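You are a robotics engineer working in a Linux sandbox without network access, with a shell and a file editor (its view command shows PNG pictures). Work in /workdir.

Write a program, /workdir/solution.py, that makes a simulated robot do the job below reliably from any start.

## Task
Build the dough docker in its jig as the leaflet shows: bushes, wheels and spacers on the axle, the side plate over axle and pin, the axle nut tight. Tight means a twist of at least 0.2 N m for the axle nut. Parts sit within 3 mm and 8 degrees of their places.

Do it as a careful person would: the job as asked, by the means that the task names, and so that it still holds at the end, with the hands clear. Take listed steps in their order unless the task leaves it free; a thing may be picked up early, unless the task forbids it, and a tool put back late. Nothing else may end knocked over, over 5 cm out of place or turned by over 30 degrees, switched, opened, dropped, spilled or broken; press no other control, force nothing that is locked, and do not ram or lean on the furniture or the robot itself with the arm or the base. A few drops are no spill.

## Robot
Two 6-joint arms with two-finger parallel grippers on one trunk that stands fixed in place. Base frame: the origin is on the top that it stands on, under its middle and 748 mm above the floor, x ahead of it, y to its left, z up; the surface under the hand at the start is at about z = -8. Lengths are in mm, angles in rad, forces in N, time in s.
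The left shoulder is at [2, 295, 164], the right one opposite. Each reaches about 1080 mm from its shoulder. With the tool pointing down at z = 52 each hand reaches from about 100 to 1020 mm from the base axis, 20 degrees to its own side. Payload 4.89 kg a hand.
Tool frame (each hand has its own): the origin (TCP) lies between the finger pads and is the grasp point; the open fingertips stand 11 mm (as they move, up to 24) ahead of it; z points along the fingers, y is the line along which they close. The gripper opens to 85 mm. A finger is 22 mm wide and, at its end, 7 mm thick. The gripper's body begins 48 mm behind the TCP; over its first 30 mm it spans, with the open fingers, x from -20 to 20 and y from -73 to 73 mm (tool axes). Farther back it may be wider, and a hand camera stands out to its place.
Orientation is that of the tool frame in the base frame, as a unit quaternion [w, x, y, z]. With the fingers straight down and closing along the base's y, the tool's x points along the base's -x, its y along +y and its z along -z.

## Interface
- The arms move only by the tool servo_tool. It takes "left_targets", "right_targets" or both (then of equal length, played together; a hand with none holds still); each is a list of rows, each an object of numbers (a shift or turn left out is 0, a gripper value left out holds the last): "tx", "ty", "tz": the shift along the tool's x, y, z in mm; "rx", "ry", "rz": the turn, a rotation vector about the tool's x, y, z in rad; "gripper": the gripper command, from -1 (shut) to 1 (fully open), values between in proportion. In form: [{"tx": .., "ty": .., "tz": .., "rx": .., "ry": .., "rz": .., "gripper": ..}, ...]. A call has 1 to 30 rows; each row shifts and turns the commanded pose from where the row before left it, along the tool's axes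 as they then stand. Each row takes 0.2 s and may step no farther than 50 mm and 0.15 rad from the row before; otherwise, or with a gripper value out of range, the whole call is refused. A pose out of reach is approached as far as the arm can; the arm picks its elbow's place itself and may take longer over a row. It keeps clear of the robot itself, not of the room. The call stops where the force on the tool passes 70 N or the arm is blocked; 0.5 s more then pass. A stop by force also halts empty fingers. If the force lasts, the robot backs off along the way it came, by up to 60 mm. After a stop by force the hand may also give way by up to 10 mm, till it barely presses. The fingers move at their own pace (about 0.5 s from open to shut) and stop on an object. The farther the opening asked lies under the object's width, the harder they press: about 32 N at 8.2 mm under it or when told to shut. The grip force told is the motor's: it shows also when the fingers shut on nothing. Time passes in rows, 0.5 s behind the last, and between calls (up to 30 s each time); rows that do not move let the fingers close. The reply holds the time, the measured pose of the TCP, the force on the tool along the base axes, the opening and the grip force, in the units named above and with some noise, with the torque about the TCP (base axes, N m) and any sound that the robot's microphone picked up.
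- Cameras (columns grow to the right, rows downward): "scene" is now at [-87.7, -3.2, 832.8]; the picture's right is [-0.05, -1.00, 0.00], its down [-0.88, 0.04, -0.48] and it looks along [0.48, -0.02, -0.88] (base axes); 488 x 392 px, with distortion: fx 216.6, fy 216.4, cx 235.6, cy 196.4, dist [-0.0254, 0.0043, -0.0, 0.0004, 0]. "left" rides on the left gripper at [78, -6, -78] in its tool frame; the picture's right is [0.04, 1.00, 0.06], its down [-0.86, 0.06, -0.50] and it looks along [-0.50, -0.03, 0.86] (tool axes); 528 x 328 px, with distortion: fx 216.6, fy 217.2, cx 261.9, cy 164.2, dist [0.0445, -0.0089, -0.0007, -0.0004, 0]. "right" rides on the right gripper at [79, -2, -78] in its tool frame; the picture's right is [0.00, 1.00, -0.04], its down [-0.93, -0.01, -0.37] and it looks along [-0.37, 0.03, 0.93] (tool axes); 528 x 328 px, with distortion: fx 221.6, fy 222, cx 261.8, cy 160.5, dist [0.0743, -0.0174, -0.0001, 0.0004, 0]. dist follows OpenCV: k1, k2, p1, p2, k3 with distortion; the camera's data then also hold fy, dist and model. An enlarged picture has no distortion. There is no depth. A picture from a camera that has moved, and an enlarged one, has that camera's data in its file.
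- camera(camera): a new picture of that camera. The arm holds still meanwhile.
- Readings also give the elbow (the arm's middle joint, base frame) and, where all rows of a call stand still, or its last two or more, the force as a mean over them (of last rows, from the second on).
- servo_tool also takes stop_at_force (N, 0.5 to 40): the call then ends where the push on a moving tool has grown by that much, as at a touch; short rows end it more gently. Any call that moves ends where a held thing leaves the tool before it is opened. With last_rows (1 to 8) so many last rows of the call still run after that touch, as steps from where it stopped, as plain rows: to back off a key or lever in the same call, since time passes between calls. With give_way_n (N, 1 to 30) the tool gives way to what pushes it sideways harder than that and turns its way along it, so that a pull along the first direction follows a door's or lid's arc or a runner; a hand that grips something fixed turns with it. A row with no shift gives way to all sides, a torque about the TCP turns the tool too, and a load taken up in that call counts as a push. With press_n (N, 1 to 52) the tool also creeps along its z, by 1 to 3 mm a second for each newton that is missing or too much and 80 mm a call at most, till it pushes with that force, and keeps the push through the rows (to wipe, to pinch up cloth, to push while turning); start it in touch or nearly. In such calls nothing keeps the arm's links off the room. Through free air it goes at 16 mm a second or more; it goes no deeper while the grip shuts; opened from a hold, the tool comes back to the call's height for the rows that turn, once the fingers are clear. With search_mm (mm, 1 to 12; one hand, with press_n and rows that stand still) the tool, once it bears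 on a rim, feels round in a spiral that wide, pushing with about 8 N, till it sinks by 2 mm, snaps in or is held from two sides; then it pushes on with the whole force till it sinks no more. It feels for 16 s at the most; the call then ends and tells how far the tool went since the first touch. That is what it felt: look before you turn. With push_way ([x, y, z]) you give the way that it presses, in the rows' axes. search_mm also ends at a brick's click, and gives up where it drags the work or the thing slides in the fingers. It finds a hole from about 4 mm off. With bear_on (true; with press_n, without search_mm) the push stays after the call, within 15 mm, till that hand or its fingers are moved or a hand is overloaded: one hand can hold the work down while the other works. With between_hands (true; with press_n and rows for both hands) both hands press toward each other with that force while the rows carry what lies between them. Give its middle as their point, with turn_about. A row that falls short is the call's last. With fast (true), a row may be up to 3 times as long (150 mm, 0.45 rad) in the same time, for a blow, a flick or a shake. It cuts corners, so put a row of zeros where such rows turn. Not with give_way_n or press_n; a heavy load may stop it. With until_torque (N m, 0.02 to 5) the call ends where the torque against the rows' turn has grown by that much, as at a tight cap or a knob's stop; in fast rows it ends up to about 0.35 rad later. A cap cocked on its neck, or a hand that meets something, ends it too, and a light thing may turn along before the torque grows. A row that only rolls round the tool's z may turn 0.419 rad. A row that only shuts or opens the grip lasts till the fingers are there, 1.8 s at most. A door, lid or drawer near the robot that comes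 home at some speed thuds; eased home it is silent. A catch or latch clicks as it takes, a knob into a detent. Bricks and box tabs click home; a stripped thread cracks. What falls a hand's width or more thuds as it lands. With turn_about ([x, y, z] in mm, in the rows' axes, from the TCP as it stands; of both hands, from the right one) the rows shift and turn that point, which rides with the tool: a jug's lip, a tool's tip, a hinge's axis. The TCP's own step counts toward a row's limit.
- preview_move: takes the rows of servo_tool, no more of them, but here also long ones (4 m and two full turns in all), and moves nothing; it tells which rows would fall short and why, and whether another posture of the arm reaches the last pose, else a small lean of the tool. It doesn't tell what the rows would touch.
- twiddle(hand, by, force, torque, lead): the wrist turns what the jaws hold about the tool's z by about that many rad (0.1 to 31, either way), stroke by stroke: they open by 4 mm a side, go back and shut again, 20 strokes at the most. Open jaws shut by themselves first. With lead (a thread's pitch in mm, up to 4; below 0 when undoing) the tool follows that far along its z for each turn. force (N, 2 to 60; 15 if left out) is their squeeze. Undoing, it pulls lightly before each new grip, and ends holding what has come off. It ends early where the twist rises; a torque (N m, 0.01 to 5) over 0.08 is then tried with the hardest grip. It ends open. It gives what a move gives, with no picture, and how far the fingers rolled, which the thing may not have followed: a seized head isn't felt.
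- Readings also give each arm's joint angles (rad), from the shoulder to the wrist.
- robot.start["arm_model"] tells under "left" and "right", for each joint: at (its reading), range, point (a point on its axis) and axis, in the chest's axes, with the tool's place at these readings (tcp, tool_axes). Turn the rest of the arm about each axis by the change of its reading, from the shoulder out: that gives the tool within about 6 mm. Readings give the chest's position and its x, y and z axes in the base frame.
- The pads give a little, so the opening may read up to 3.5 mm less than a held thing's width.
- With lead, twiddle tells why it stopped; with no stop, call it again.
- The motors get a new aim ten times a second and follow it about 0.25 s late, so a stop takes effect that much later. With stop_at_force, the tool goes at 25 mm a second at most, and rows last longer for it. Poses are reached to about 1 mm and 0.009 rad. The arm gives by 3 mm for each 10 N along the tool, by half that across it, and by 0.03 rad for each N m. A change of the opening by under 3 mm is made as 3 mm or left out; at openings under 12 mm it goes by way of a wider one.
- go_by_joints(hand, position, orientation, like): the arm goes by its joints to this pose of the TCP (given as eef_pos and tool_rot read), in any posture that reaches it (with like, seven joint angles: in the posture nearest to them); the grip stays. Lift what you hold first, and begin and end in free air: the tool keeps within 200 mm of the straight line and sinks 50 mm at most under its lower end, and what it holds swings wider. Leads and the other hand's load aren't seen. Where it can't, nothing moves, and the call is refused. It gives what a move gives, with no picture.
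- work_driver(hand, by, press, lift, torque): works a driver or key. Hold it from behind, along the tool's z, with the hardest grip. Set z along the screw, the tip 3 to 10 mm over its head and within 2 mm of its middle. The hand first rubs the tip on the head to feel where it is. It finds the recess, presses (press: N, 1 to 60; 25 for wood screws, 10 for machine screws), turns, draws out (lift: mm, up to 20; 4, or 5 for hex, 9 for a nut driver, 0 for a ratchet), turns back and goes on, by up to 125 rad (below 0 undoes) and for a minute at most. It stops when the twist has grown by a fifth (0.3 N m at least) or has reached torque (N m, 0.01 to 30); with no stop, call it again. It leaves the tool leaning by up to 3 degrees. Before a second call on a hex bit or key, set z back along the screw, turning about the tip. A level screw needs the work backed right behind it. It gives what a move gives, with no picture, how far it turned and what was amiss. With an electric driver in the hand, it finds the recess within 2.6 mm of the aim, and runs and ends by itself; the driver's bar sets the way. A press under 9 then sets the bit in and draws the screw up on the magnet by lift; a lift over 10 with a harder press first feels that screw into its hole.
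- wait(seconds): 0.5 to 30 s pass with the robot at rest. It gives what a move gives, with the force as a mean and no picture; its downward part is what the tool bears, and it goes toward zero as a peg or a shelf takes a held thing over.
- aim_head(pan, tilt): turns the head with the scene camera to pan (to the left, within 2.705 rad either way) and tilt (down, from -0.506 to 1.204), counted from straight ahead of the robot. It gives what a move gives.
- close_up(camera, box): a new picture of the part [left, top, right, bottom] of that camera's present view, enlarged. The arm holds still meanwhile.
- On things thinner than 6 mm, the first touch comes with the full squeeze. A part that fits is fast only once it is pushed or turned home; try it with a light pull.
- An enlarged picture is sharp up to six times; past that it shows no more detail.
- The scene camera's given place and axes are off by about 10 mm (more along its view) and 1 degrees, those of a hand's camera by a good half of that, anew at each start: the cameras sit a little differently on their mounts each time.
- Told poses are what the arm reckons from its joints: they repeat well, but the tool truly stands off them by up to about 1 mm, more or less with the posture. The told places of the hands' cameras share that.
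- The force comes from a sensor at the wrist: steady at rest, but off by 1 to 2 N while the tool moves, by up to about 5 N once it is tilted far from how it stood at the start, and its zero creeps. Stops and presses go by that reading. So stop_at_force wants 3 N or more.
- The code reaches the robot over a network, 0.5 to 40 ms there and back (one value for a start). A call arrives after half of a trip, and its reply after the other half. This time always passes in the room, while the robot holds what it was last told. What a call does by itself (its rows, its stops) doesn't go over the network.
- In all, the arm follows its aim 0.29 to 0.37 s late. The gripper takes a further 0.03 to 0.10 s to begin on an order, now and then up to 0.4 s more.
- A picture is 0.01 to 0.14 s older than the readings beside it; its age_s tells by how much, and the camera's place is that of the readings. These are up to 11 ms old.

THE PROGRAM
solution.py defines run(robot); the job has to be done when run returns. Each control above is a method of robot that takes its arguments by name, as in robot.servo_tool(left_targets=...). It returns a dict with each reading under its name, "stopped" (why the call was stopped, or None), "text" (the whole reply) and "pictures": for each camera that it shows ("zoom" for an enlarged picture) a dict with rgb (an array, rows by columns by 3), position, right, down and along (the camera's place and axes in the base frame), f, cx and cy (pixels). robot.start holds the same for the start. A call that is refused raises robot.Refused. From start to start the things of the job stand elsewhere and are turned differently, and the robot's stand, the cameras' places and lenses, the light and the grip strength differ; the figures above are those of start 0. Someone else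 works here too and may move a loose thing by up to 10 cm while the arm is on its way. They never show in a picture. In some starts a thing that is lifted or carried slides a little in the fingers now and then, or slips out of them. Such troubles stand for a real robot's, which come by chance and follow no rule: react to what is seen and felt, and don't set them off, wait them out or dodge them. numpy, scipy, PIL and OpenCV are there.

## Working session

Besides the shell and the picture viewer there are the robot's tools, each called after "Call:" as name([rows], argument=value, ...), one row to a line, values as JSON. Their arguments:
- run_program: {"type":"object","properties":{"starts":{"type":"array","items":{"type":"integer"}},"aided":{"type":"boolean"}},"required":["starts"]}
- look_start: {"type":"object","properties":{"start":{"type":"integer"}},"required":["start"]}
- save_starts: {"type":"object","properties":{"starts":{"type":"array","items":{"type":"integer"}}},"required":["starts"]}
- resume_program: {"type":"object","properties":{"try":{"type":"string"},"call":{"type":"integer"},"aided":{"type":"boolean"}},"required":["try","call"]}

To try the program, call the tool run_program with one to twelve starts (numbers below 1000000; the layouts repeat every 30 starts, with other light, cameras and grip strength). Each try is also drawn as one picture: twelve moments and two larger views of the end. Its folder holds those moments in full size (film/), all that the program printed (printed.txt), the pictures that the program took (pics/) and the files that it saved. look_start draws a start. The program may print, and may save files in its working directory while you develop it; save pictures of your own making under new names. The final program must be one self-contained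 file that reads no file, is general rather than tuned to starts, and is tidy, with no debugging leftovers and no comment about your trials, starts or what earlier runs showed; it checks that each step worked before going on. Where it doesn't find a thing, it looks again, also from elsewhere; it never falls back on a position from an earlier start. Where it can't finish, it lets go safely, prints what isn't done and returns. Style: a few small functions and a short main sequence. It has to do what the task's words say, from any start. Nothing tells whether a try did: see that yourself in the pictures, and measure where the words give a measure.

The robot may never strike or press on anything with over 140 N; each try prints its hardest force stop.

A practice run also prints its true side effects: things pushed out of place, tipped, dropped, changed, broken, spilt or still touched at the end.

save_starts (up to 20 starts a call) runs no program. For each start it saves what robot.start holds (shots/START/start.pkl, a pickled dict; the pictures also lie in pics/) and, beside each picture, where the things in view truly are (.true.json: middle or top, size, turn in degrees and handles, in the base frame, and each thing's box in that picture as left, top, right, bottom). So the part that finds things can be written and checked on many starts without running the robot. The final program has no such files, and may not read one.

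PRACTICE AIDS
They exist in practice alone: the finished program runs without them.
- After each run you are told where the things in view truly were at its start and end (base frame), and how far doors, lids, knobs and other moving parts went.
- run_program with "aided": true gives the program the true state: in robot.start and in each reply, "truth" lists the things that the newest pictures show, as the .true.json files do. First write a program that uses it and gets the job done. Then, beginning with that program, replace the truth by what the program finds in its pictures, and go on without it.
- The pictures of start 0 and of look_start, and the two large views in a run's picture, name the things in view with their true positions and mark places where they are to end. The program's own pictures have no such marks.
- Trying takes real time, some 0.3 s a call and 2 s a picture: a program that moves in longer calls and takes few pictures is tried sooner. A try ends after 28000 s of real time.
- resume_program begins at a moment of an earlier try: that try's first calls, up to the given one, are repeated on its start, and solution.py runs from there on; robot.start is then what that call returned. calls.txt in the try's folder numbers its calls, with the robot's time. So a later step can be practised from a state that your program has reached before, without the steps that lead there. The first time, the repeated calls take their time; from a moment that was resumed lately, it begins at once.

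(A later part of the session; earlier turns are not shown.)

Call:
run_program(starts=[5], aided=true)

```text
start 5: the program ran to its end; ended at 46 s after 93 calls; force stops 0; side effects: none; picture: runs/007_start5/film.png
truly, at the start (base frame, mm): end bush middle [83.0, -73.0, 0.0], turned -143.0 degrees; pin wheel middle [168.0, 7.0, 2.0], turned 102.0 degrees; spacer ring middle [-7.0, -247.0, 0.0], turned -111.0 degrees; pin wheel middle [396.0, -227.0, 2.0], turned 73.0 degrees; spacer ring middle [347.0, -335.0, 0.0], turned 90.0 degrees; pin wheel middle [290.0, 64.0, 2.0], turned -52.0 degrees; spacer ring middle [263.0, -145.0, 0.0], turned 24.0 degrees; pin wheel middle [194.0, 292.0, 2.0], turned -145.0 degrees; pin wheel middle [279.0, 199.0, 2.0], turned -2.0 degrees; end bush middle [112.0, -190.0, 0.0], turned -91.0 degrees; side plate middle [212.0, -240.0, -3.0], turned 0.0 degrees; axle nut middle [70.0, -125.0, 2.0], turned -101.0 degrees; leaflet middle [555.0, -7.0, 131.0], turned -91.0 degrees; docker frame middle [269.0, -80.0, 86.0], turned -92.0 degrees; wooden rest middle [305.0, -241.0, 2.0], turned -92.0 degrees
truly, at the end (base frame, mm): end bush middle [83.0, -73.0, 0.0], turned -143.0 degrees; pin wheel middle [168.0, 7.0, 2.0], turned 102.0 degrees; spacer ring middle [-7.0, -247.0, 0.0], turned -111.0 degrees; pin wheel middle [396.0, -227.0, 2.0], turned 73.0 degrees; spacer ring middle [347.0, -335.0, 0.0], turned 90.0 degrees; pin wheel middle [290.0, 64.0, 2.0], turned -52.0 degrees; spacer ring middle [263.0, -145.0, 0.0], turned 24.0 degrees; pin wheel middle [194.0, 292.0, 2.0], turned -145.0 degrees; pin wheel middle [279.0, 199.0, 2.0], turned -2.0 degrees; end bush middle [112.0, -190.0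, 0.0], turned -91.0 degrees; side plate middle [212.0, -240.0, -3.0], turned 0.0 degrees; axle nut middle [70.0, -125.0, 2.0], turned -101.0 degrees
left [268.   -79.97 260.    -0.03   0.  ] 92.64378254332382
left [198.04 -77.52 205.    -0.03   0.  ] 44.44842618702902
left [208.04 -77.87 205.     1.27   0.  ] 31.42426020376019
left [215.97 -52.73 198.27   1.27   0.5 ] 25.039389399422774
left [208.04 -77.87 205.    -1.33   0.  ] 31.42426020376019
left [203.03 -57.05 200.66  -1.33  -0.4 ] 26.864281479750286
right [268.   -79.97 260.    -0.03   0.  ] 92.64378254332382
right [198.04 -77.52 205.    -0.03   0.  ] 44.44842618702902
right [208.04 -77.87 205.    -1.33   0.  ] 31.42426020376019
right [ 214.2  -103.51  198.27   -1.33    0.5 ] 25.039389399422785
right [208.04 -77.87 205.     1.27   0.  ] 31.42426020376019
right [201.59 -98.3  200.66   1.27  -0.4 ] 26.86428147975028
real 38.23989510536194
```

Call:
run_program(starts=[30,1,2,3,4,6,7,8,9,10,11], aided=true)

```text
start 30: the program ran to its end; ended at 46 s after 93 calls; force stops 0; side effects: none; picture: runs/008_start30/film.png
truly, at the start (base frame, mm): end bush middle [414.0, -274.0, -3.0], turned -53.0 degrees; pin wheel middle [125.0, -65.0, -1.0], turned -32.0 degrees; spacer ring middle [178.0, -6.0, -3.0], turned -53.0 degrees; pin wheel middle [408.0, 178.0, -1.0], turned 2.0 degrees; spacer ring middle [222.0, 307.0, -3.0], turned 155.0 degrees; pin wheel middle [199.0, -383.0, -1.0], turned 160.0 degrees; spacer ring middle [206.0, -205.0, -3.0], turned -18.0 degrees; pin wheel middle [225.0, 121.0, -1.0], turned 129.0 degrees; spacer ring middle [467.0, -203.0, -3.0], turned -11.0 degrees; pin wheel middle [439.0, 64.0, -1.0], turned 104.0 degrees; end bush middle [364.0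, 50.0, -3.0], turned 175.0 degrees; side plate middle [250.0, 43.0, -5.0], turned -99.0 degrees; axle nut middle [149.0, -218.0, -1.0], turned -153.0 degrees; leaflet middle [633.0, -33.0, 126.0], turned -93.0 degrees; docker frame middle [335.0, -71.0, 81.0], turned -96.0 degrees; wooden rest middle [392.0, -196.0, -1.0], turned -104.0 degrees
truly, at the end (base frame, mm): end bush middle [414.0, -274.0, -3.0], turned -53.0 degrees; pin wheel middle [125.0, -65.0, -1.0], turned -32.0 degrees; spacer ring middle [178.0, -6.0, -3.0], turned -53.0 degrees; pin wheel middle [408.0, 178.0, -1.0], turned 2.0 degrees; spacer ring middle [206.0, -205.0, -3.0], turned -18.0 degrees; pin wheel middle [225.0, 121.0, -1.0], turned 129.0 degrees; spacer ring middle [467.0, -203.0, -3.0], turned -11.0 degrees; pin wheel middle [439.0, 64.0, -1.0], turned 104.0 degrees; end bush middle [364.0, 50.0, -3.0], turned 175.0 degrees; side plate middle [250.0, 43.0, -5.0], turned -99.0 degrees; axle nut middle [149.0, -218.0, -1.0], turned -153.0 degrees
left [336.13 -71.12 251.57  -0.1    0.  ] 92.64378254332382
left [266.51 -63.8  196.57  -0.1    0.  ] 45.09174115877331
left [276.46 -64.85 196.57   1.2    0.  ] 32.11894376361631
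left [286.13 -40.32 189.84   1.2    0.5 ] 26.15861646208449
left [276.46 -64.85 196.57  -1.4    0.  ] 32.11894376361631
left [272.92 -43.72 192.23  -1.4   -0.4 ] 27.861221985217483
right [336.13 -71.12 251.57  -0.1    0.  ] 92.6437825433238
right [266.51 -63.8  196.57  -0.1    0.  ] 45.09174115877331
right [276.46 -64.85 196.57  -1.4    0.  ] 32.11894376361631
right [280.82 -90.85 189.84  -1.4    0.5 ] 26.158616462084442
right [276.46 -64.85 196.57   1.2    0.  ] 32.11894376361631
right [268.6  -84.77 192.23   1.2   -0.4 ] 27.861221985217487
real 54.70824408531189

start 1: the program ran to its end; ended at 45 s after 93 calls; force stops 0; side effects: none; picture: runs/008_start1/film.png
truly, at the start (base frame, mm): pin wheel middle [383.0, 175.0, 5.0], turned -147.0 degrees; spacer ring middle [201.0, -41.0, 3.0], turned -176.0 degrees; pin wheel middle [249.0, -151.0, 5.0], turned 42.0 degrees; spacer ring middle [459.0, -432.0, 3.0], turned -49.0 degrees; pin wheel middle [95.0, 165.0, 5.0], turned 80.0 degrees; spacer ring middle [352.0, -157.0, 3.0], turned -138.0 degrees; pin wheel middle [243.0, 337.0, 5.0], turned -177.0 degrees; spacer ring middle [216.0, 21.0, 3.0], turned -57.0 degrees; pin wheel middle [321.0, 53.0, 5.0], turned -175.0 degrees; end bush middle [383.0, -432.0, 3.0], turned -23.0 degrees; side plate middle [281.0, -391.0, 0.0], turned 36.0 degrees; axle nut middle [233.0, -293.0, 5.0], turned 6.0 degrees; docker frame middle [363.0, -62.0, 86.0], turned -86.0 degrees; leaflet middle [636.0, 2.0, 141.0], turned -77.0 degrees; wooden rest middle [452.0, -226.0, 5.0], turned -55.0 degrees
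truly, at the end (base frame, mm): pin wheel middle [383.0, 175.0, 5.0], turned -147.0 degrees; spacer ring middle [201.0, -41.0, 3.0], turned -176.0 degrees; pin wheel middle [249.0, -151.0, 5.0], turned 42.0 degrees; spacer ring middle [459.0, -432.0, 3.0], turned -49.0 degrees; pin wheel middle [95.0, 165.0, 5.0], turned 80.0 degrees; spacer ring middle [352.0, -157.0, 3.0], turned -138.0 degrees; pin wheel middle [243.0, 337.0, 5.0], turned -177.0 degrees; spacer ring middle [216.0, 21.0, 3.0], turned -57.0 degrees; pin wheel middle [321.0, 53.0, 5.0], turned -175.0 degrees; end bush middle [383.0, -432.0, 3.0], turned -23.0 degrees; side plate middle [281.0, -391.0, 0.0], turned 36.0 degrees; axle nut middle [233.0, -293.0, 5.0], turned 6.0 degrees; wooden rest middle [452.0, -226.0, 5.0], turned -55.0 degrees
left [364.13 -61.92 257.57   0.07   0.  ] 92.64378254332382
left [294.3  -66.8  202.57   0.07   0.  ] 45.09174115877331
left [304.28 -66.11 202.57   1.37   0.  ] 32.1189437636163
left [309.54 -40.27 195.84   1.37   0.5 ] 26.15861646208447
left [304.28 -66.11 202.57  -1.23   0.  ] 32.11894376361631
left [297.12 -45.92 198.23  -1.23  -0.4 ] 27.861221985217462
right [364.13 -61.92 257.57   0.07   0.  ] 92.64378254332385
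right [294.3  -66.8  202.57   0.07   0.  ] 45.09174115877331
right [304.28 -66.11 202.57  -1.23   0.  ] 32.11894376361631
right [313.09 -90.96 195.84  -1.23   0.5 ] 26.158616462084456
right [304.28 -66.11 202.57   1.37   0.  ] 32.1189437636163
right [300.   -87.09 198.23   1.37  -0.4 ] 27.86122198521748
real 54.17339849472046

start 2: the program ran to its end; ended at 47 s after 93 calls; force stops 0; side effects: none; picture: runs/008_start2/film.png
truly, at the start (base frame, mm): end bush middle [367.0, 293.0, 0.0], turned -172.0 degrees; pin wheel middle [143.0, -170.0, 2.0], turned 46.0 degrees; spacer ring middle [299.0, -219.0, 0.0], turned 138.0 degrees; pin wheel middle [437.0, 74.0, 2.0], turned 151.0 degrees; spacer ring middle [310.0, 155.0, 0.0], turned -115.0 degrees; pin wheel middle [258.0, -166.0, 2.0], turned 85.0 degrees; spacer ring middle [16.0, -178.0, 0.0], turned 123.0 degrees; pin wheel middle [326.0, -170.0, 2.0], turned -109.0 degrees; spacer ring middle [185.0, -250.0, 0.0], turned 173.0 degrees; pin wheel middle [382.0, 188.0, 2.0], turned -115.0 degrees; side plate middle [221.0, 4.0, -2.0], turned -157.0 degrees; axle nut middle [326.0, -307.0, 3.0], turned -81.0 degrees; leaflet middle [616.0, -142.0, 119.0], turned -99.0 degrees; docker frame middle [361.0, -92.0, 83.0], turned -101.0 degrees; wooden rest middle [393.0, -268.0, 3.0], turned -47.0 degrees
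truly, at the end (base frame, mm): end bush middle [367.0, 293.0, 0.0], turned -172.0 degrees; pin wheel middle [143.0, -170.0, 2.0], turned 46.0 degrees; spacer ring middle [299.0, -219.0, 0.0], turned 138.0 degrees; pin wheel middle [437.0, 74.0, 2.0], turned 151.0 degrees; spacer ring middle [310.0, 155.0, 0.0], turned -115.0 degrees; pin wheel middle [258.0, -166.0, 2.0], turned 85.0 degrees; spacer ring middle [16.0, -178.0, 0.0], turned 123.0 degrees; pin wheel middle [326.0, -170.0, 2.0], turned -109.0 degrees; spacer ring middle [185.0, -250.0, 0.0], turned 173.0 degrees; pin wheel middle [382.0, 188.0, 2.0], turned -115.0 degrees; side plate middle [221.0, 4.0, -2.0], turned -157.0 degrees; axle nut middle [326.0, -307.0, 3.0], turned -81.0 degrees; leaflet middle [616.0, -142.0, 119.0], turned -99.0 degrees; wooden rest middle [393.0, -268.0, 3.0], turned -47.0 degrees
left [362.71 -92.33 253.03  -0.19   0.  ] 92.64378254332371
left [294.   -78.98 198.03  -0.19   0.  ] 45.27554616643026
left [303.82 -80.88 198.03   1.11   0.  ] 32.32650019599249
left [315.59 -57.29 191.29   1.11   0.5 ] 26.484569630227696
left [303.82 -80.88 198.03  -1.49   0.  ] 32.32650019599249
left [302.13 -59.53 193.68  -1.49  -0.4 ] 28.152916710759143
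right [362.71 -92.33 253.03  -0.19   0.  ] 92.6437825433238
right [294.   -78.98 198.03  -0.19   0.  ] 45.27554616643026
right [303.82 -80.88 198.03  -1.49   0.  ] 32.32650019599249
right [ 305.89 -107.17  191.29   -1.49    0.5 ] 26.484569630227686
right [303.82 -80.88 198.03   1.11   0.  ] 32.32650019599249
right [ 294.25 -100.05  193.68    1.11   -0.4 ] 28.152916710759136
real 54.71255445480347

start 3: the program ran to its end; ended at 43 s after 93 calls; force stops 0; side effects: none; picture: runs/008_start3/film.png
truly, at the start (base frame, mm): end bush middle [514.0, -293.0, 0.0], turned 47.0 degrees; pin wheel middle [347.0, 101.0, 2.0], turned -38.0 degrees; spacer ring middle [281.0, -128.0, 0.0], turned 85.0 degrees; pin wheel middle [393.0, 36.0, 2.0], turned -112.0 degrees; spacer ring middle [313.0, -230.0, 0.0], turned 95.0 degrees; pin wheel middle [224.0, 118.0, 2.0], turned 7.0 degrees; spacer ring middle [495.0, -168.0, 0.0], turned 103.0 degrees; pin wheel middle [460.0, 142.0, 2.0], turned -126.0 degrees; spacer ring middle [313.0, -170.0, 0.0], turned 171.0 degrees; pin wheel middle [263.0, 258.0, 2.0], turned -126.0 degrees; side plate middle [370.0, -407.0, -2.0], turned 162.0 degrees; axle nut middle [205.0, -136.0, 3.0], turned 159.0 degrees; wooden rest middle [420.0, -206.0, 3.0], turned -76.0 degrees; docker frame middle [355.0, -61.0, 86.0], turned -89.0 degrees; leaflet middle [643.0, -6.0, 125.0], turned -85.0 degrees
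truly, at the end (base frame, mm): end bush middle [514.0, -293.0, 0.0], turned 47.0 degrees; pin wheel middle [347.0, 101.0, 2.0], turned -38.0 degrees; spacer ring middle [281.0, -128.0, 0.0], turned 85.0 degrees; pin wheel middle [393.0, 36.0, 2.0], turned -112.0 degrees; spacer ring middle [313.0, -230.0, 0.0], turned 95.0 degrees; pin wheel middle [224.0, 118.0, 2.0], turned 7.0 degrees; spacer ring middle [495.0, -168.0, 0.0], turned 103.0 degrees; pin wheel middle [460.0, 142.0, 2.0], turned -126.0 degrees; spacer ring middle [313.0, -170.0, 0.0], turned 171.0 degrees; pin wheel middle [263.0, 258.0, 2.0], turned -126.0 degrees; side plate middle [370.0, -407.0, -2.0], turned 162.0 degrees; axle nut middle [205.0, -136.0, 3.0], turned 159.0 degrees; wooden rest middle [420.0, -206.0, 3.0], turned -76.0 degrees
left [354.92 -61.   258.68   0.02   0.  ] 92.64378254332388
left [284.93 -62.22 203.68   0.02   0.  ] 44.724132111306005
left [294.92 -62.05 203.68   1.32   0.  ] 31.715829303250878
left [301.53 -36.52 196.94   1.32   0.5 ] 25.514807633473403
left [294.92 -62.05 203.68  -1.28   0.  ] 31.71582930325087
left [288.84 -41.51 199.33  -1.28  -0.4 ] 27.287218661811096
right [354.92 -61.   258.68   0.02   0.  ] 92.6437825433238
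right [284.93 -62.22 203.68   0.02   0.  ] 44.724132111306005
right [294.92 -62.05 203.68  -1.28   0.  ] 31.71582930325087
right [302.42 -87.33 196.94  -1.28   0.5 ] 25.514807633473403
right [294.92 -62.05 203.68   1.32   0.  ] 31.715829303250878
right [289.56 -82.78 199.33   1.32  -0.4 ] 27.28721866181108
real 49.45027446746826

start 4: the program ran to its end; ended at 46 s after 93 calls; force stops 0; side effects: none; picture: runs/008_start4/film.png
truly, at the start (base frame, mm): pin wheel middle [173.0, 48.0, 5.0], turned 61.0 degrees; pin wheel middle [474.0, 31.0, 5.0], turned 172.0 degrees; spacer ring middle [512.0, -335.0, 3.0], turned 38.0 degrees; pin wheel middle [250.0, 220.0, 5.0], turned -139.0 degrees; spacer ring middle [437.0, -230.0, 3.0], turned -74.0 degrees; pin wheel middle [499.0, 152.0, 5.0], turned 171.0 degrees; spacer ring middle [289.0, -165.0, 3.0], turned 114.0 degrees; pin wheel middle [396.0, 176.0, 5.0], turned 135.0 degrees; side plate middle [189.0, 84.0, 0.0], turned 165.0 degrees; axle nut middle [204.0, -120.0, 5.0], turned -37.0 degrees; leaflet middle [664.0, 10.0, 139.0], turned -101.0 degrees; docker frame middle [371.0, -47.0, 87.0], turned -102.0 degrees; wooden rest middle [373.0, -189.0, 5.0], turned 59.0 degrees
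truly, at the end (base frame, mm): pin wheel middle [173.0, 48.0, 5.0], turned 61.0 degrees; pin wheel middle [474.0, 31.0, 5.0], turned 172.0 degrees; spacer ring middle [512.0, -335.0, 3.0], turned 38.0 degrees; pin wheel middle [250.0, 220.0, 5.0], turned -139.0 degrees; spacer ring middle [437.0, -230.0, 3.0], turned -74.0 degrees; pin wheel middle [499.0, 152.0, 5.0], turned 171.0 degrees; spacer ring middle [289.0, -165.0, 3.0], turned 114.0 degrees; pin wheel middle [396.0, 176.0, 5.0], turned 135.0 degrees; side plate middle [189.0, 84.0, 0.0], turned 165.0 degrees; axle nut middle [204.0, -120.0, 5.0], turned -37.0 degrees
left [371.51 -47.11 259.12  -0.21   0.  ] 92.64378254332377
left [303.04 -32.56 204.12  -0.21   0.  ] 44.907936472519474
left [312.82 -34.63 204.12   1.09   0.  ] 31.915364131651465
left [325.01 -11.25 197.39   1.09   0.5 ] 25.835333218753
left [312.82 -34.63 204.12  -1.51   0.  ] 31.915364131651465
left [311.51 -13.26 199.78  -1.51  -0.4 ] 27.57272037396305
right [371.51 -47.11 259.12  -0.21   0.  ] 92.64378254332377
right [303.04 -32.56 204.12  -0.21   0.  ] 44.907936472519474
right [312.82 -34.63 204.12  -1.51   0.  ] 31.915364131651465
right [314.44 -60.95 197.39  -1.51   0.5 ] 25.835333218752993
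right [312.82 -34.63 204.12   1.09   0.  ] 31.915364131651465
right [302.93 -53.63 199.78   1.09  -0.4 ] 27.57272037396305
real 50.71652603149414

start 6: the program ran to its end; ended at 47 s after 93 calls; force stops 0; side effects: none; picture: runs/008_start6/film.png
truly, at the start (base frame, mm): pin wheel middle [72.0, 193.0, -1.0], turned 173.0 degrees; spacer ring middle [342.0, 199.0, -3.0], turned 80.0 degrees; pin wheel middle [212.0, -224.0, -1.0], turned -65.0 degrees; spacer ring middle [170.0, -96.0, -3.0], turned -78.0 degrees; pin wheel middle [253.0, 532.0, -1.0], turned -138.0 degrees; spacer ring middle [161.0, 171.0, -3.0], turned 116.0 degrees; pin wheel middle [359.0, 341.0, -1.0], turned 84.0 degrees; pin wheel middle [342.0, -207.0, -1.0], turned 173.0 degrees; side plate middle [404.0, 212.0, -6.0], turned -112.0 degrees; axle nut middle [211.0, 223.0, -1.0], turned -163.0 degrees; leaflet middle [603.0, -43.0, 118.0], turned -95.0 degrees; docker frame middle [351.0, 81.0, 78.0], turned -104.0 degrees; wooden rest middle [335.0, -70.0, -1.0], turned -68.0 degrees
truly, at the end (base frame, mm): pin wheel middle [72.0, 193.0, -1.0], turned 173.0 degrees; spacer ring middle [342.0, 199.0, -3.0], turned 80.0 degrees; pin wheel middle [212.0, -224.0, -1.0], turned -65.0 degrees; spacer ring middle [170.0, -96.0, -3.0], turned -78.0 degrees; spacer ring middle [161.0, 171.0, -3.0], turned 116.0 degrees; pin wheel middle [359.0, 341.0, -1.0], turned 84.0 degrees; pin wheel middle [342.0, -207.0, -1.0], turned 173.0 degrees; side plate middle [404.0, 212.0, -6.0], turned -112.0 degrees; axle nut middle [211.0, 223.0, -1.0], turned -163.0 degrees
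left [353.29  80.43 248.47  -0.24   0.  ] 92.64378254332377
left [285.36  97.36 193.47  -0.24   0.  ] 45.45935149190695
left [295.07  94.95 193.47   1.06   0.  ] 32.537965657376226
left [308.06 117.89 186.74   1.06   0.5 ] 26.813107992756706
left [295.07  94.95 193.47  -1.54   0.  ] 32.53796565737622
left [294.5  116.36 189.13  -1.54  -0.4 ] 28.447718558116215
right [353.29  80.43 248.47  -0.24   0.  ] 92.64378254332382
right [285.36  97.36 193.47  -0.24   0.  ] 45.45935149190695
right [295.07  94.95 193.47  -1.54   0.  ] 32.53796565737622
right [295.76  68.59 186.74  -1.54   0.5 ] 26.81310799275672
right [295.07  94.95 193.47   1.06   0.  ] 32.537965657376226
right [284.52  76.31 189.13   1.06  -0.4 ] 28.44771855811622
real 54.38027548789978

start 7: the program ran to its end; ended at 49 s after 93 calls; force stops 0; side effects: none; picture: runs/008_start7/film.png
truly, at the start (base frame, mm): pin wheel middle [174.0, 104.0, 7.0], turned -157.0 degrees; spacer ring middle [284.0, -260.0, 5.0], turned 62.0 degrees; pin wheel middle [330.0, -185.0, 7.0], turned 92.0 degrees; spacer ring middle [447.0, -323.0, 5.0], turned 51.0 degrees; pin wheel middle [206.0, 213.0, 7.0], turned -176.0 degrees; spacer ring middle [127.0, -283.0, 5.0], turned 165.0 degrees; pin wheel middle [437.0, 281.0, 7.0], turned -23.0 degrees; pin wheel middle [384.0, 76.0, 7.0], turned 128.0 degrees; end bush middle [465.0, -74.0, 5.0], turned 28.0 degrees; side plate middle [297.0, -359.0, 2.0], turned 160.0 degrees; axle nut middle [365.0, -250.0, 7.0], turned 119.0 degrees; leaflet middle [627.0, -74.0, 140.0], turned -86.0 degrees; docker frame middle [339.0, -21.0, 91.0], turned -84.0 degrees; wooden rest middle [453.0, -171.0, 24.0], turned -79.0 degrees
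truly, at the end (base frame, mm): end bush middle [269.0, 104.0, 5.0], turned -88.0 degrees; pin wheel middle [174.0, 104.0, 7.0], turned -157.0 degrees; spacer ring middle [284.0, -260.0, 5.0], turned 62.0 degrees; pin wheel middle [330.0, -185.0, 7.0], turned 92.0 degrees; spacer ring middle [447.0, -323.0, 5.0], turned 51.0 degrees; pin wheel middle [206.0, 213.0, 7.0], turned -176.0 degrees; pin wheel middle [437.0, 281.0, 7.0], turned -23.0 degrees; pin wheel middle [384.0, 76.0, 7.0], turned 128.0 degrees; end bush middle [465.0, -74.0, 5.0], turned 28.0 degrees; side plate middle [297.0, -359.0, 2.0], turned 160.0 degrees; axle nut middle [365.0, -250.0, 7.0], turned 119.0 degrees; wooden rest middle [453.0, -171.0, 24.0], turned -79.0 degrees
left [338.31 -21.07 264.23   0.1    0.  ] 92.64378254332382
left [268.69 -28.39 209.22   0.1    0.  ] 44.540328078825326
left [278.64 -27.34 209.22   1.4    0.  ] 31.52040744316976
left [283.    -1.34 202.49   1.4    0.5 ] 25.197130526951636
left [278.64 -27.34 209.22  -1.2    0.  ] 31.520407443169752
left [270.78  -7.42 204.88  -1.2   -0.4 ] 27.004538883387653
right [338.31 -21.07 264.23   0.1    0.  ] 92.64378254332377
right [268.69 -28.39 209.22   0.1    0.  ] 44.540328078825326
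right [278.64 -27.34 209.22  -1.2    0.  ] 31.520407443169752
right [288.31 -51.88 202.49  -1.2    0.5 ] 25.197130526951682
right [278.64 -27.34 209.22   1.4    0.  ] 31.52040744316976
right [275.1  -48.47 204.88   1.4   -0.4 ] 27.00453888338765
real 54.4460084438324

start 8: the program ran to its end; ended at 8 s after 39 calls; force stops 0; side effects: none; picture: runs/008_start8/film.png
truly, at the start (base frame, mm): 
truly, at the end (base frame, mm): 
real 21.345581769943237

start 9: the program ran to its end; ended at 46 s after 93 calls; force stops 0; side effects: none; picture: runs/008_start9/film.png
truly, at the start (base frame, mm): pin wheel middle [493.0, 28.0, 3.0], turned 162.0 degrees; spacer ring middle [426.0, -296.0, 2.0], turned 40.0 degrees; pin wheel middle [216.0, -50.0, 3.0], turned 165.0 degrees; spacer ring middle [519.0, -91.0, 2.0], turned 6.0 degrees; pin wheel middle [442.0, -154.0, 3.0], turned 96.0 degrees; spacer ring middle [550.0, 155.0, 2.0], turned -57.0 degrees; pin wheel middle [346.0, 259.0, 3.0], turned -135.0 degrees; spacer ring middle [206.0, 224.0, 2.0], turned -9.0 degrees; pin wheel middle [208.0, 82.0, 3.0], turned 65.0 degrees; side plate middle [355.0, 65.0, -1.0], turned 23.0 degrees; axle nut middle [475.0, -199.0, 4.0], turned -139.0 degrees; docker frame middle [377.0, -59.0, 85.0], turned -100.0 degrees; leaflet middle [670.0, -87.0, 138.0], turned -104.0 degrees; wooden rest middle [329.0, -223.0, 4.0], turned -127.0 degrees
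truly, at the end (base frame, mm): pin wheel middle [493.0, 28.0, 3.0], turned 162.0 degrees; spacer ring middle [426.0, -296.0, 2.0], turned 40.0 degrees; pin wheel middle [216.0, -50.0, 3.0], turned 165.0 degrees; spacer ring middle [519.0, -91.0, 2.0], turned 6.0 degrees; pin wheel middle [442.0, -154.0, 3.0], turned 96.0 degrees; spacer ring middle [550.0, 155.0, 2.0], turned -57.0 degrees; pin wheel middle [346.0, 259.0, 3.0], turned -135.0 degrees; spacer ring middle [206.0, 224.0, 2.0], turned -9.0 degrees; pin wheel middle [208.0, 82.0, 3.0], turned 65.0 degrees; side plate middle [355.0, 65.0, -1.0], turned 23.0 degrees; axle nut middle [475.0, -199.0, 4.0], turned -139.0 degrees
left [378.42 -59.25 255.8   -0.17   0.  ] 92.64378254332382
left [309.48 -47.09 200.8   -0.17   0.  ] 45.1836436226516
left [319.33 -48.83 200.8    1.13   0.  ] 32.222229121692095
left [330.69 -25.03 194.07   1.13   0.5 ] 26.321264670584835
left [319.33 -48.83 200.8   -1.47   0.  ] 32.222229121692095
left [317.27 -27.51 196.46  -1.47  -0.4 ] 28.00667562712752
right [378.42 -59.25 255.8   -0.17   0.  ] 92.64378254332377
right [309.48 -47.09 200.8   -0.17   0.  ] 45.1836436226516
right [319.33 -48.83 200.8   -1.47   0.  ] 32.222229121692095
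right [321.86 -75.08 194.07  -1.47   0.5 ] 26.321264670584828
right [319.33 -48.83 200.8    1.13   0.  ] 32.222229121692095
right [310.1  -68.16 196.46   1.13  -0.4 ] 28.00667562712752
real 51.04835653305054

start 10: the program ran to its end; ended at 47 s after 93 calls; force stops 0; side effects: none; picture: runs/008_start10/film.png
truly, at the start (base frame, mm): end bush middle [494.0, -19.0, 4.0], turned -88.0 degrees; pin wheel middle [201.0, -159.0, 6.0], turned -31.0 degrees; spacer ring middle [240.0, 180.0, 4.0], turned -39.0 degrees; pin wheel middle [298.0, -81.0, 6.0], turned -172.0 degrees; spacer ring middle [348.0, 222.0, 4.0], turned 130.0 degrees; pin wheel middle [147.0, 324.0, 6.0], turned -53.0 degrees; spacer ring middle [389.0, -16.0, 4.0], turned -5.0 degrees; pin wheel middle [423.0, 232.0, 6.0], turned 41.0 degrees; spacer ring middle [383.0, -315.0, 4.0], turned -149.0 degrees; pin wheel middle [167.0, 193.0, 6.0], turned 131.0 degrees; end bush middle [358.0, -49.0, 4.0], turned -125.0 degrees; side plate middle [244.0, -108.0, 2.0], turned 124.0 degrees; axle nut middle [301.0, -178.0, 7.0], turned 30.0 degrees; leaflet middle [617.0, 187.0, 124.0], turned -73.0 degrees; docker frame middle [355.0, 65.0, 86.0], turned -81.0 degrees; wooden rest middle [437.0, -129.0, 7.0], turned -109.0 degrees
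truly, at the end (base frame, mm): end bush middle [494.0, -19.0, 4.0], turned -88.0 degrees; pin wheel middle [201.0, -159.0, 6.0], turned -31.0 degrees; spacer ring middle [240.0, 180.0, 4.0], turned -39.0 degrees; pin wheel middle [298.0, -81.0, 6.0], turned -172.0 degrees; spacer ring middle [348.0, 222.0, 4.0], turned 130.0 degrees; pin wheel middle [147.0, 324.0, 6.0], turned -53.0 degrees; spacer ring middle [389.0, -16.0, 4.0], turned -5.0 degrees; pin wheel middle [423.0, 232.0, 6.0], turned 41.0 degrees; spacer ring middle [383.0, -315.0, 4.0], turned -149.0 degrees; pin wheel middle [167.0, 193.0, 6.0], turned 131.0 degrees; end bush middle [358.0, -49.0, 4.0], turned -125.0 degrees; side plate middle [244.0, -108.0, 2.0], turned 124.0 degrees; axle nut middle [301.0, -178.0, 7.0], turned 30.0 degrees; leaflet middle [617.0, 187.0, 124.0], turned -73.0 degrees
left [357.33  65.37 256.48   0.16   0.  ] 92.64378254332382
left [288.19  54.42 201.47   0.16   0.  ] 45.45935149190697
left [298.06  55.98 201.47   1.46   0.  ] 32.537965657376226
left [301.06  82.18 194.74   1.46   0.5 ] 26.81310799275669
left [298.06  55.98 201.47  -1.14   0.  ] 32.537965657376226
left [289.18  75.47 197.13  -1.14  -0.4 ] 28.447718558116236
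right [357.33  65.37 256.48   0.16   0.  ] 92.64378254332374
right [288.19  54.42 201.47   0.16   0.  ] 45.45935149190697
right [298.06  55.98 201.47  -1.14   0.  ] 32.537965657376226
right [309.01  31.99 194.74  -1.14   0.5 ] 26.81310799275672
right [298.06  55.98 201.47   1.46   0.  ] 32.537965657376226
right [295.63  34.7  197.13   1.46  -0.4 ] 28.447718558116236
real 55.936678647994995

start 11: the program ran to its end; ended at 48 s after 93 calls; force stops 0; side effects: none; picture: runs/008_start11/film.png
truly, at the start (base frame, mm): pin wheel middle [94.0, 62.0, 2.0], turned 127.0 degrees; spacer ring middle [415.0, 111.0, 0.0], turned 57.0 degrees; pin wheel middle [134.0, 217.0, 2.0], turned -122.0 degrees; spacer ring middle [118.0, -215.0, 0.0], turned 139.0 degrees; pin wheel middle [427.0, 267.0, 2.0], turned -36.0 degrees; spacer ring middle [485.0, -78.0, 0.0], turned 70.0 degrees; pin wheel middle [364.0, 330.0, 2.0], turned 25.0 degrees; pin wheel middle [315.0, 171.0, 2.0], turned 61.0 degrees; side plate middle [344.0, 66.0, -2.0], turned -176.0 degrees; axle nut middle [328.0, -167.0, 3.0], turned 111.0 degrees; leaflet middle [638.0, 57.0, 119.0], turned -84.0 degrees; wooden rest middle [414.0, -180.0, 2.0], turned -85.0 degrees; docker frame middle [347.0, -5.0, 86.0], turned -84.0 degrees
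truly, at the end (base frame, mm): pin wheel middle [94.0, 62.0, 2.0], turned 127.0 degrees; spacer ring middle [415.0, 111.0, 0.0], turned 57.0 degrees; pin wheel middle [134.0, 217.0, 2.0], turned -122.0 degrees; spacer ring middle [118.0, -215.0, 0.0], turned 139.0 degrees; pin wheel middle [427.0, 267.0, 2.0], turned -36.0 degrees; spacer ring middle [485.0, -78.0, 0.0], turned 70.0 degrees; pin wheel middle [364.0, 330.0, 2.0], turned 25.0 degrees; spacer ring middle [233.0, 101.0, 0.0], turned -158.0 degrees; pin wheel middle [315.0, 171.0, 2.0], turned 61.0 degrees; side plate middle [344.0, 66.0, -2.0], turned -176.0 degrees; axle nut middle [328.0, -167.0, 3.0], turned 111.0 degrees
left [346.61  -5.04 258.45   0.1    0.  ] 92.64378254332382
left [277.   -12.36 203.45   0.1    0.  ] 44.632230053741104
left [286.94 -11.31 203.45   1.4    0.  ] 31.61759998756051
left [291.3   14.69 196.72   1.4    0.5 ] 25.355607221183373
left [286.94 -11.31 203.45  -1.2    0.  ] 31.617599987560517
left [279.09   8.61 199.11  -1.2   -0.4 ] 27.145521210628967
right [346.61  -5.04 258.45   0.1    0.  ] 92.64378254332377
right [277.   -12.36 203.45   0.1    0.  ] 44.632230053741104
right [286.94 -11.31 203.45  -1.2    0.  ] 31.617599987560517
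right [296.61 -35.84 196.72  -1.2    0.5 ] 25.35560722118342
right [286.94 -11.31 203.45   1.4    0.  ] 31.61759998756051
right [283.4  -32.44 199.11   1.4   -0.4 ] 27.145521210628964
real 56.284226417541504
```

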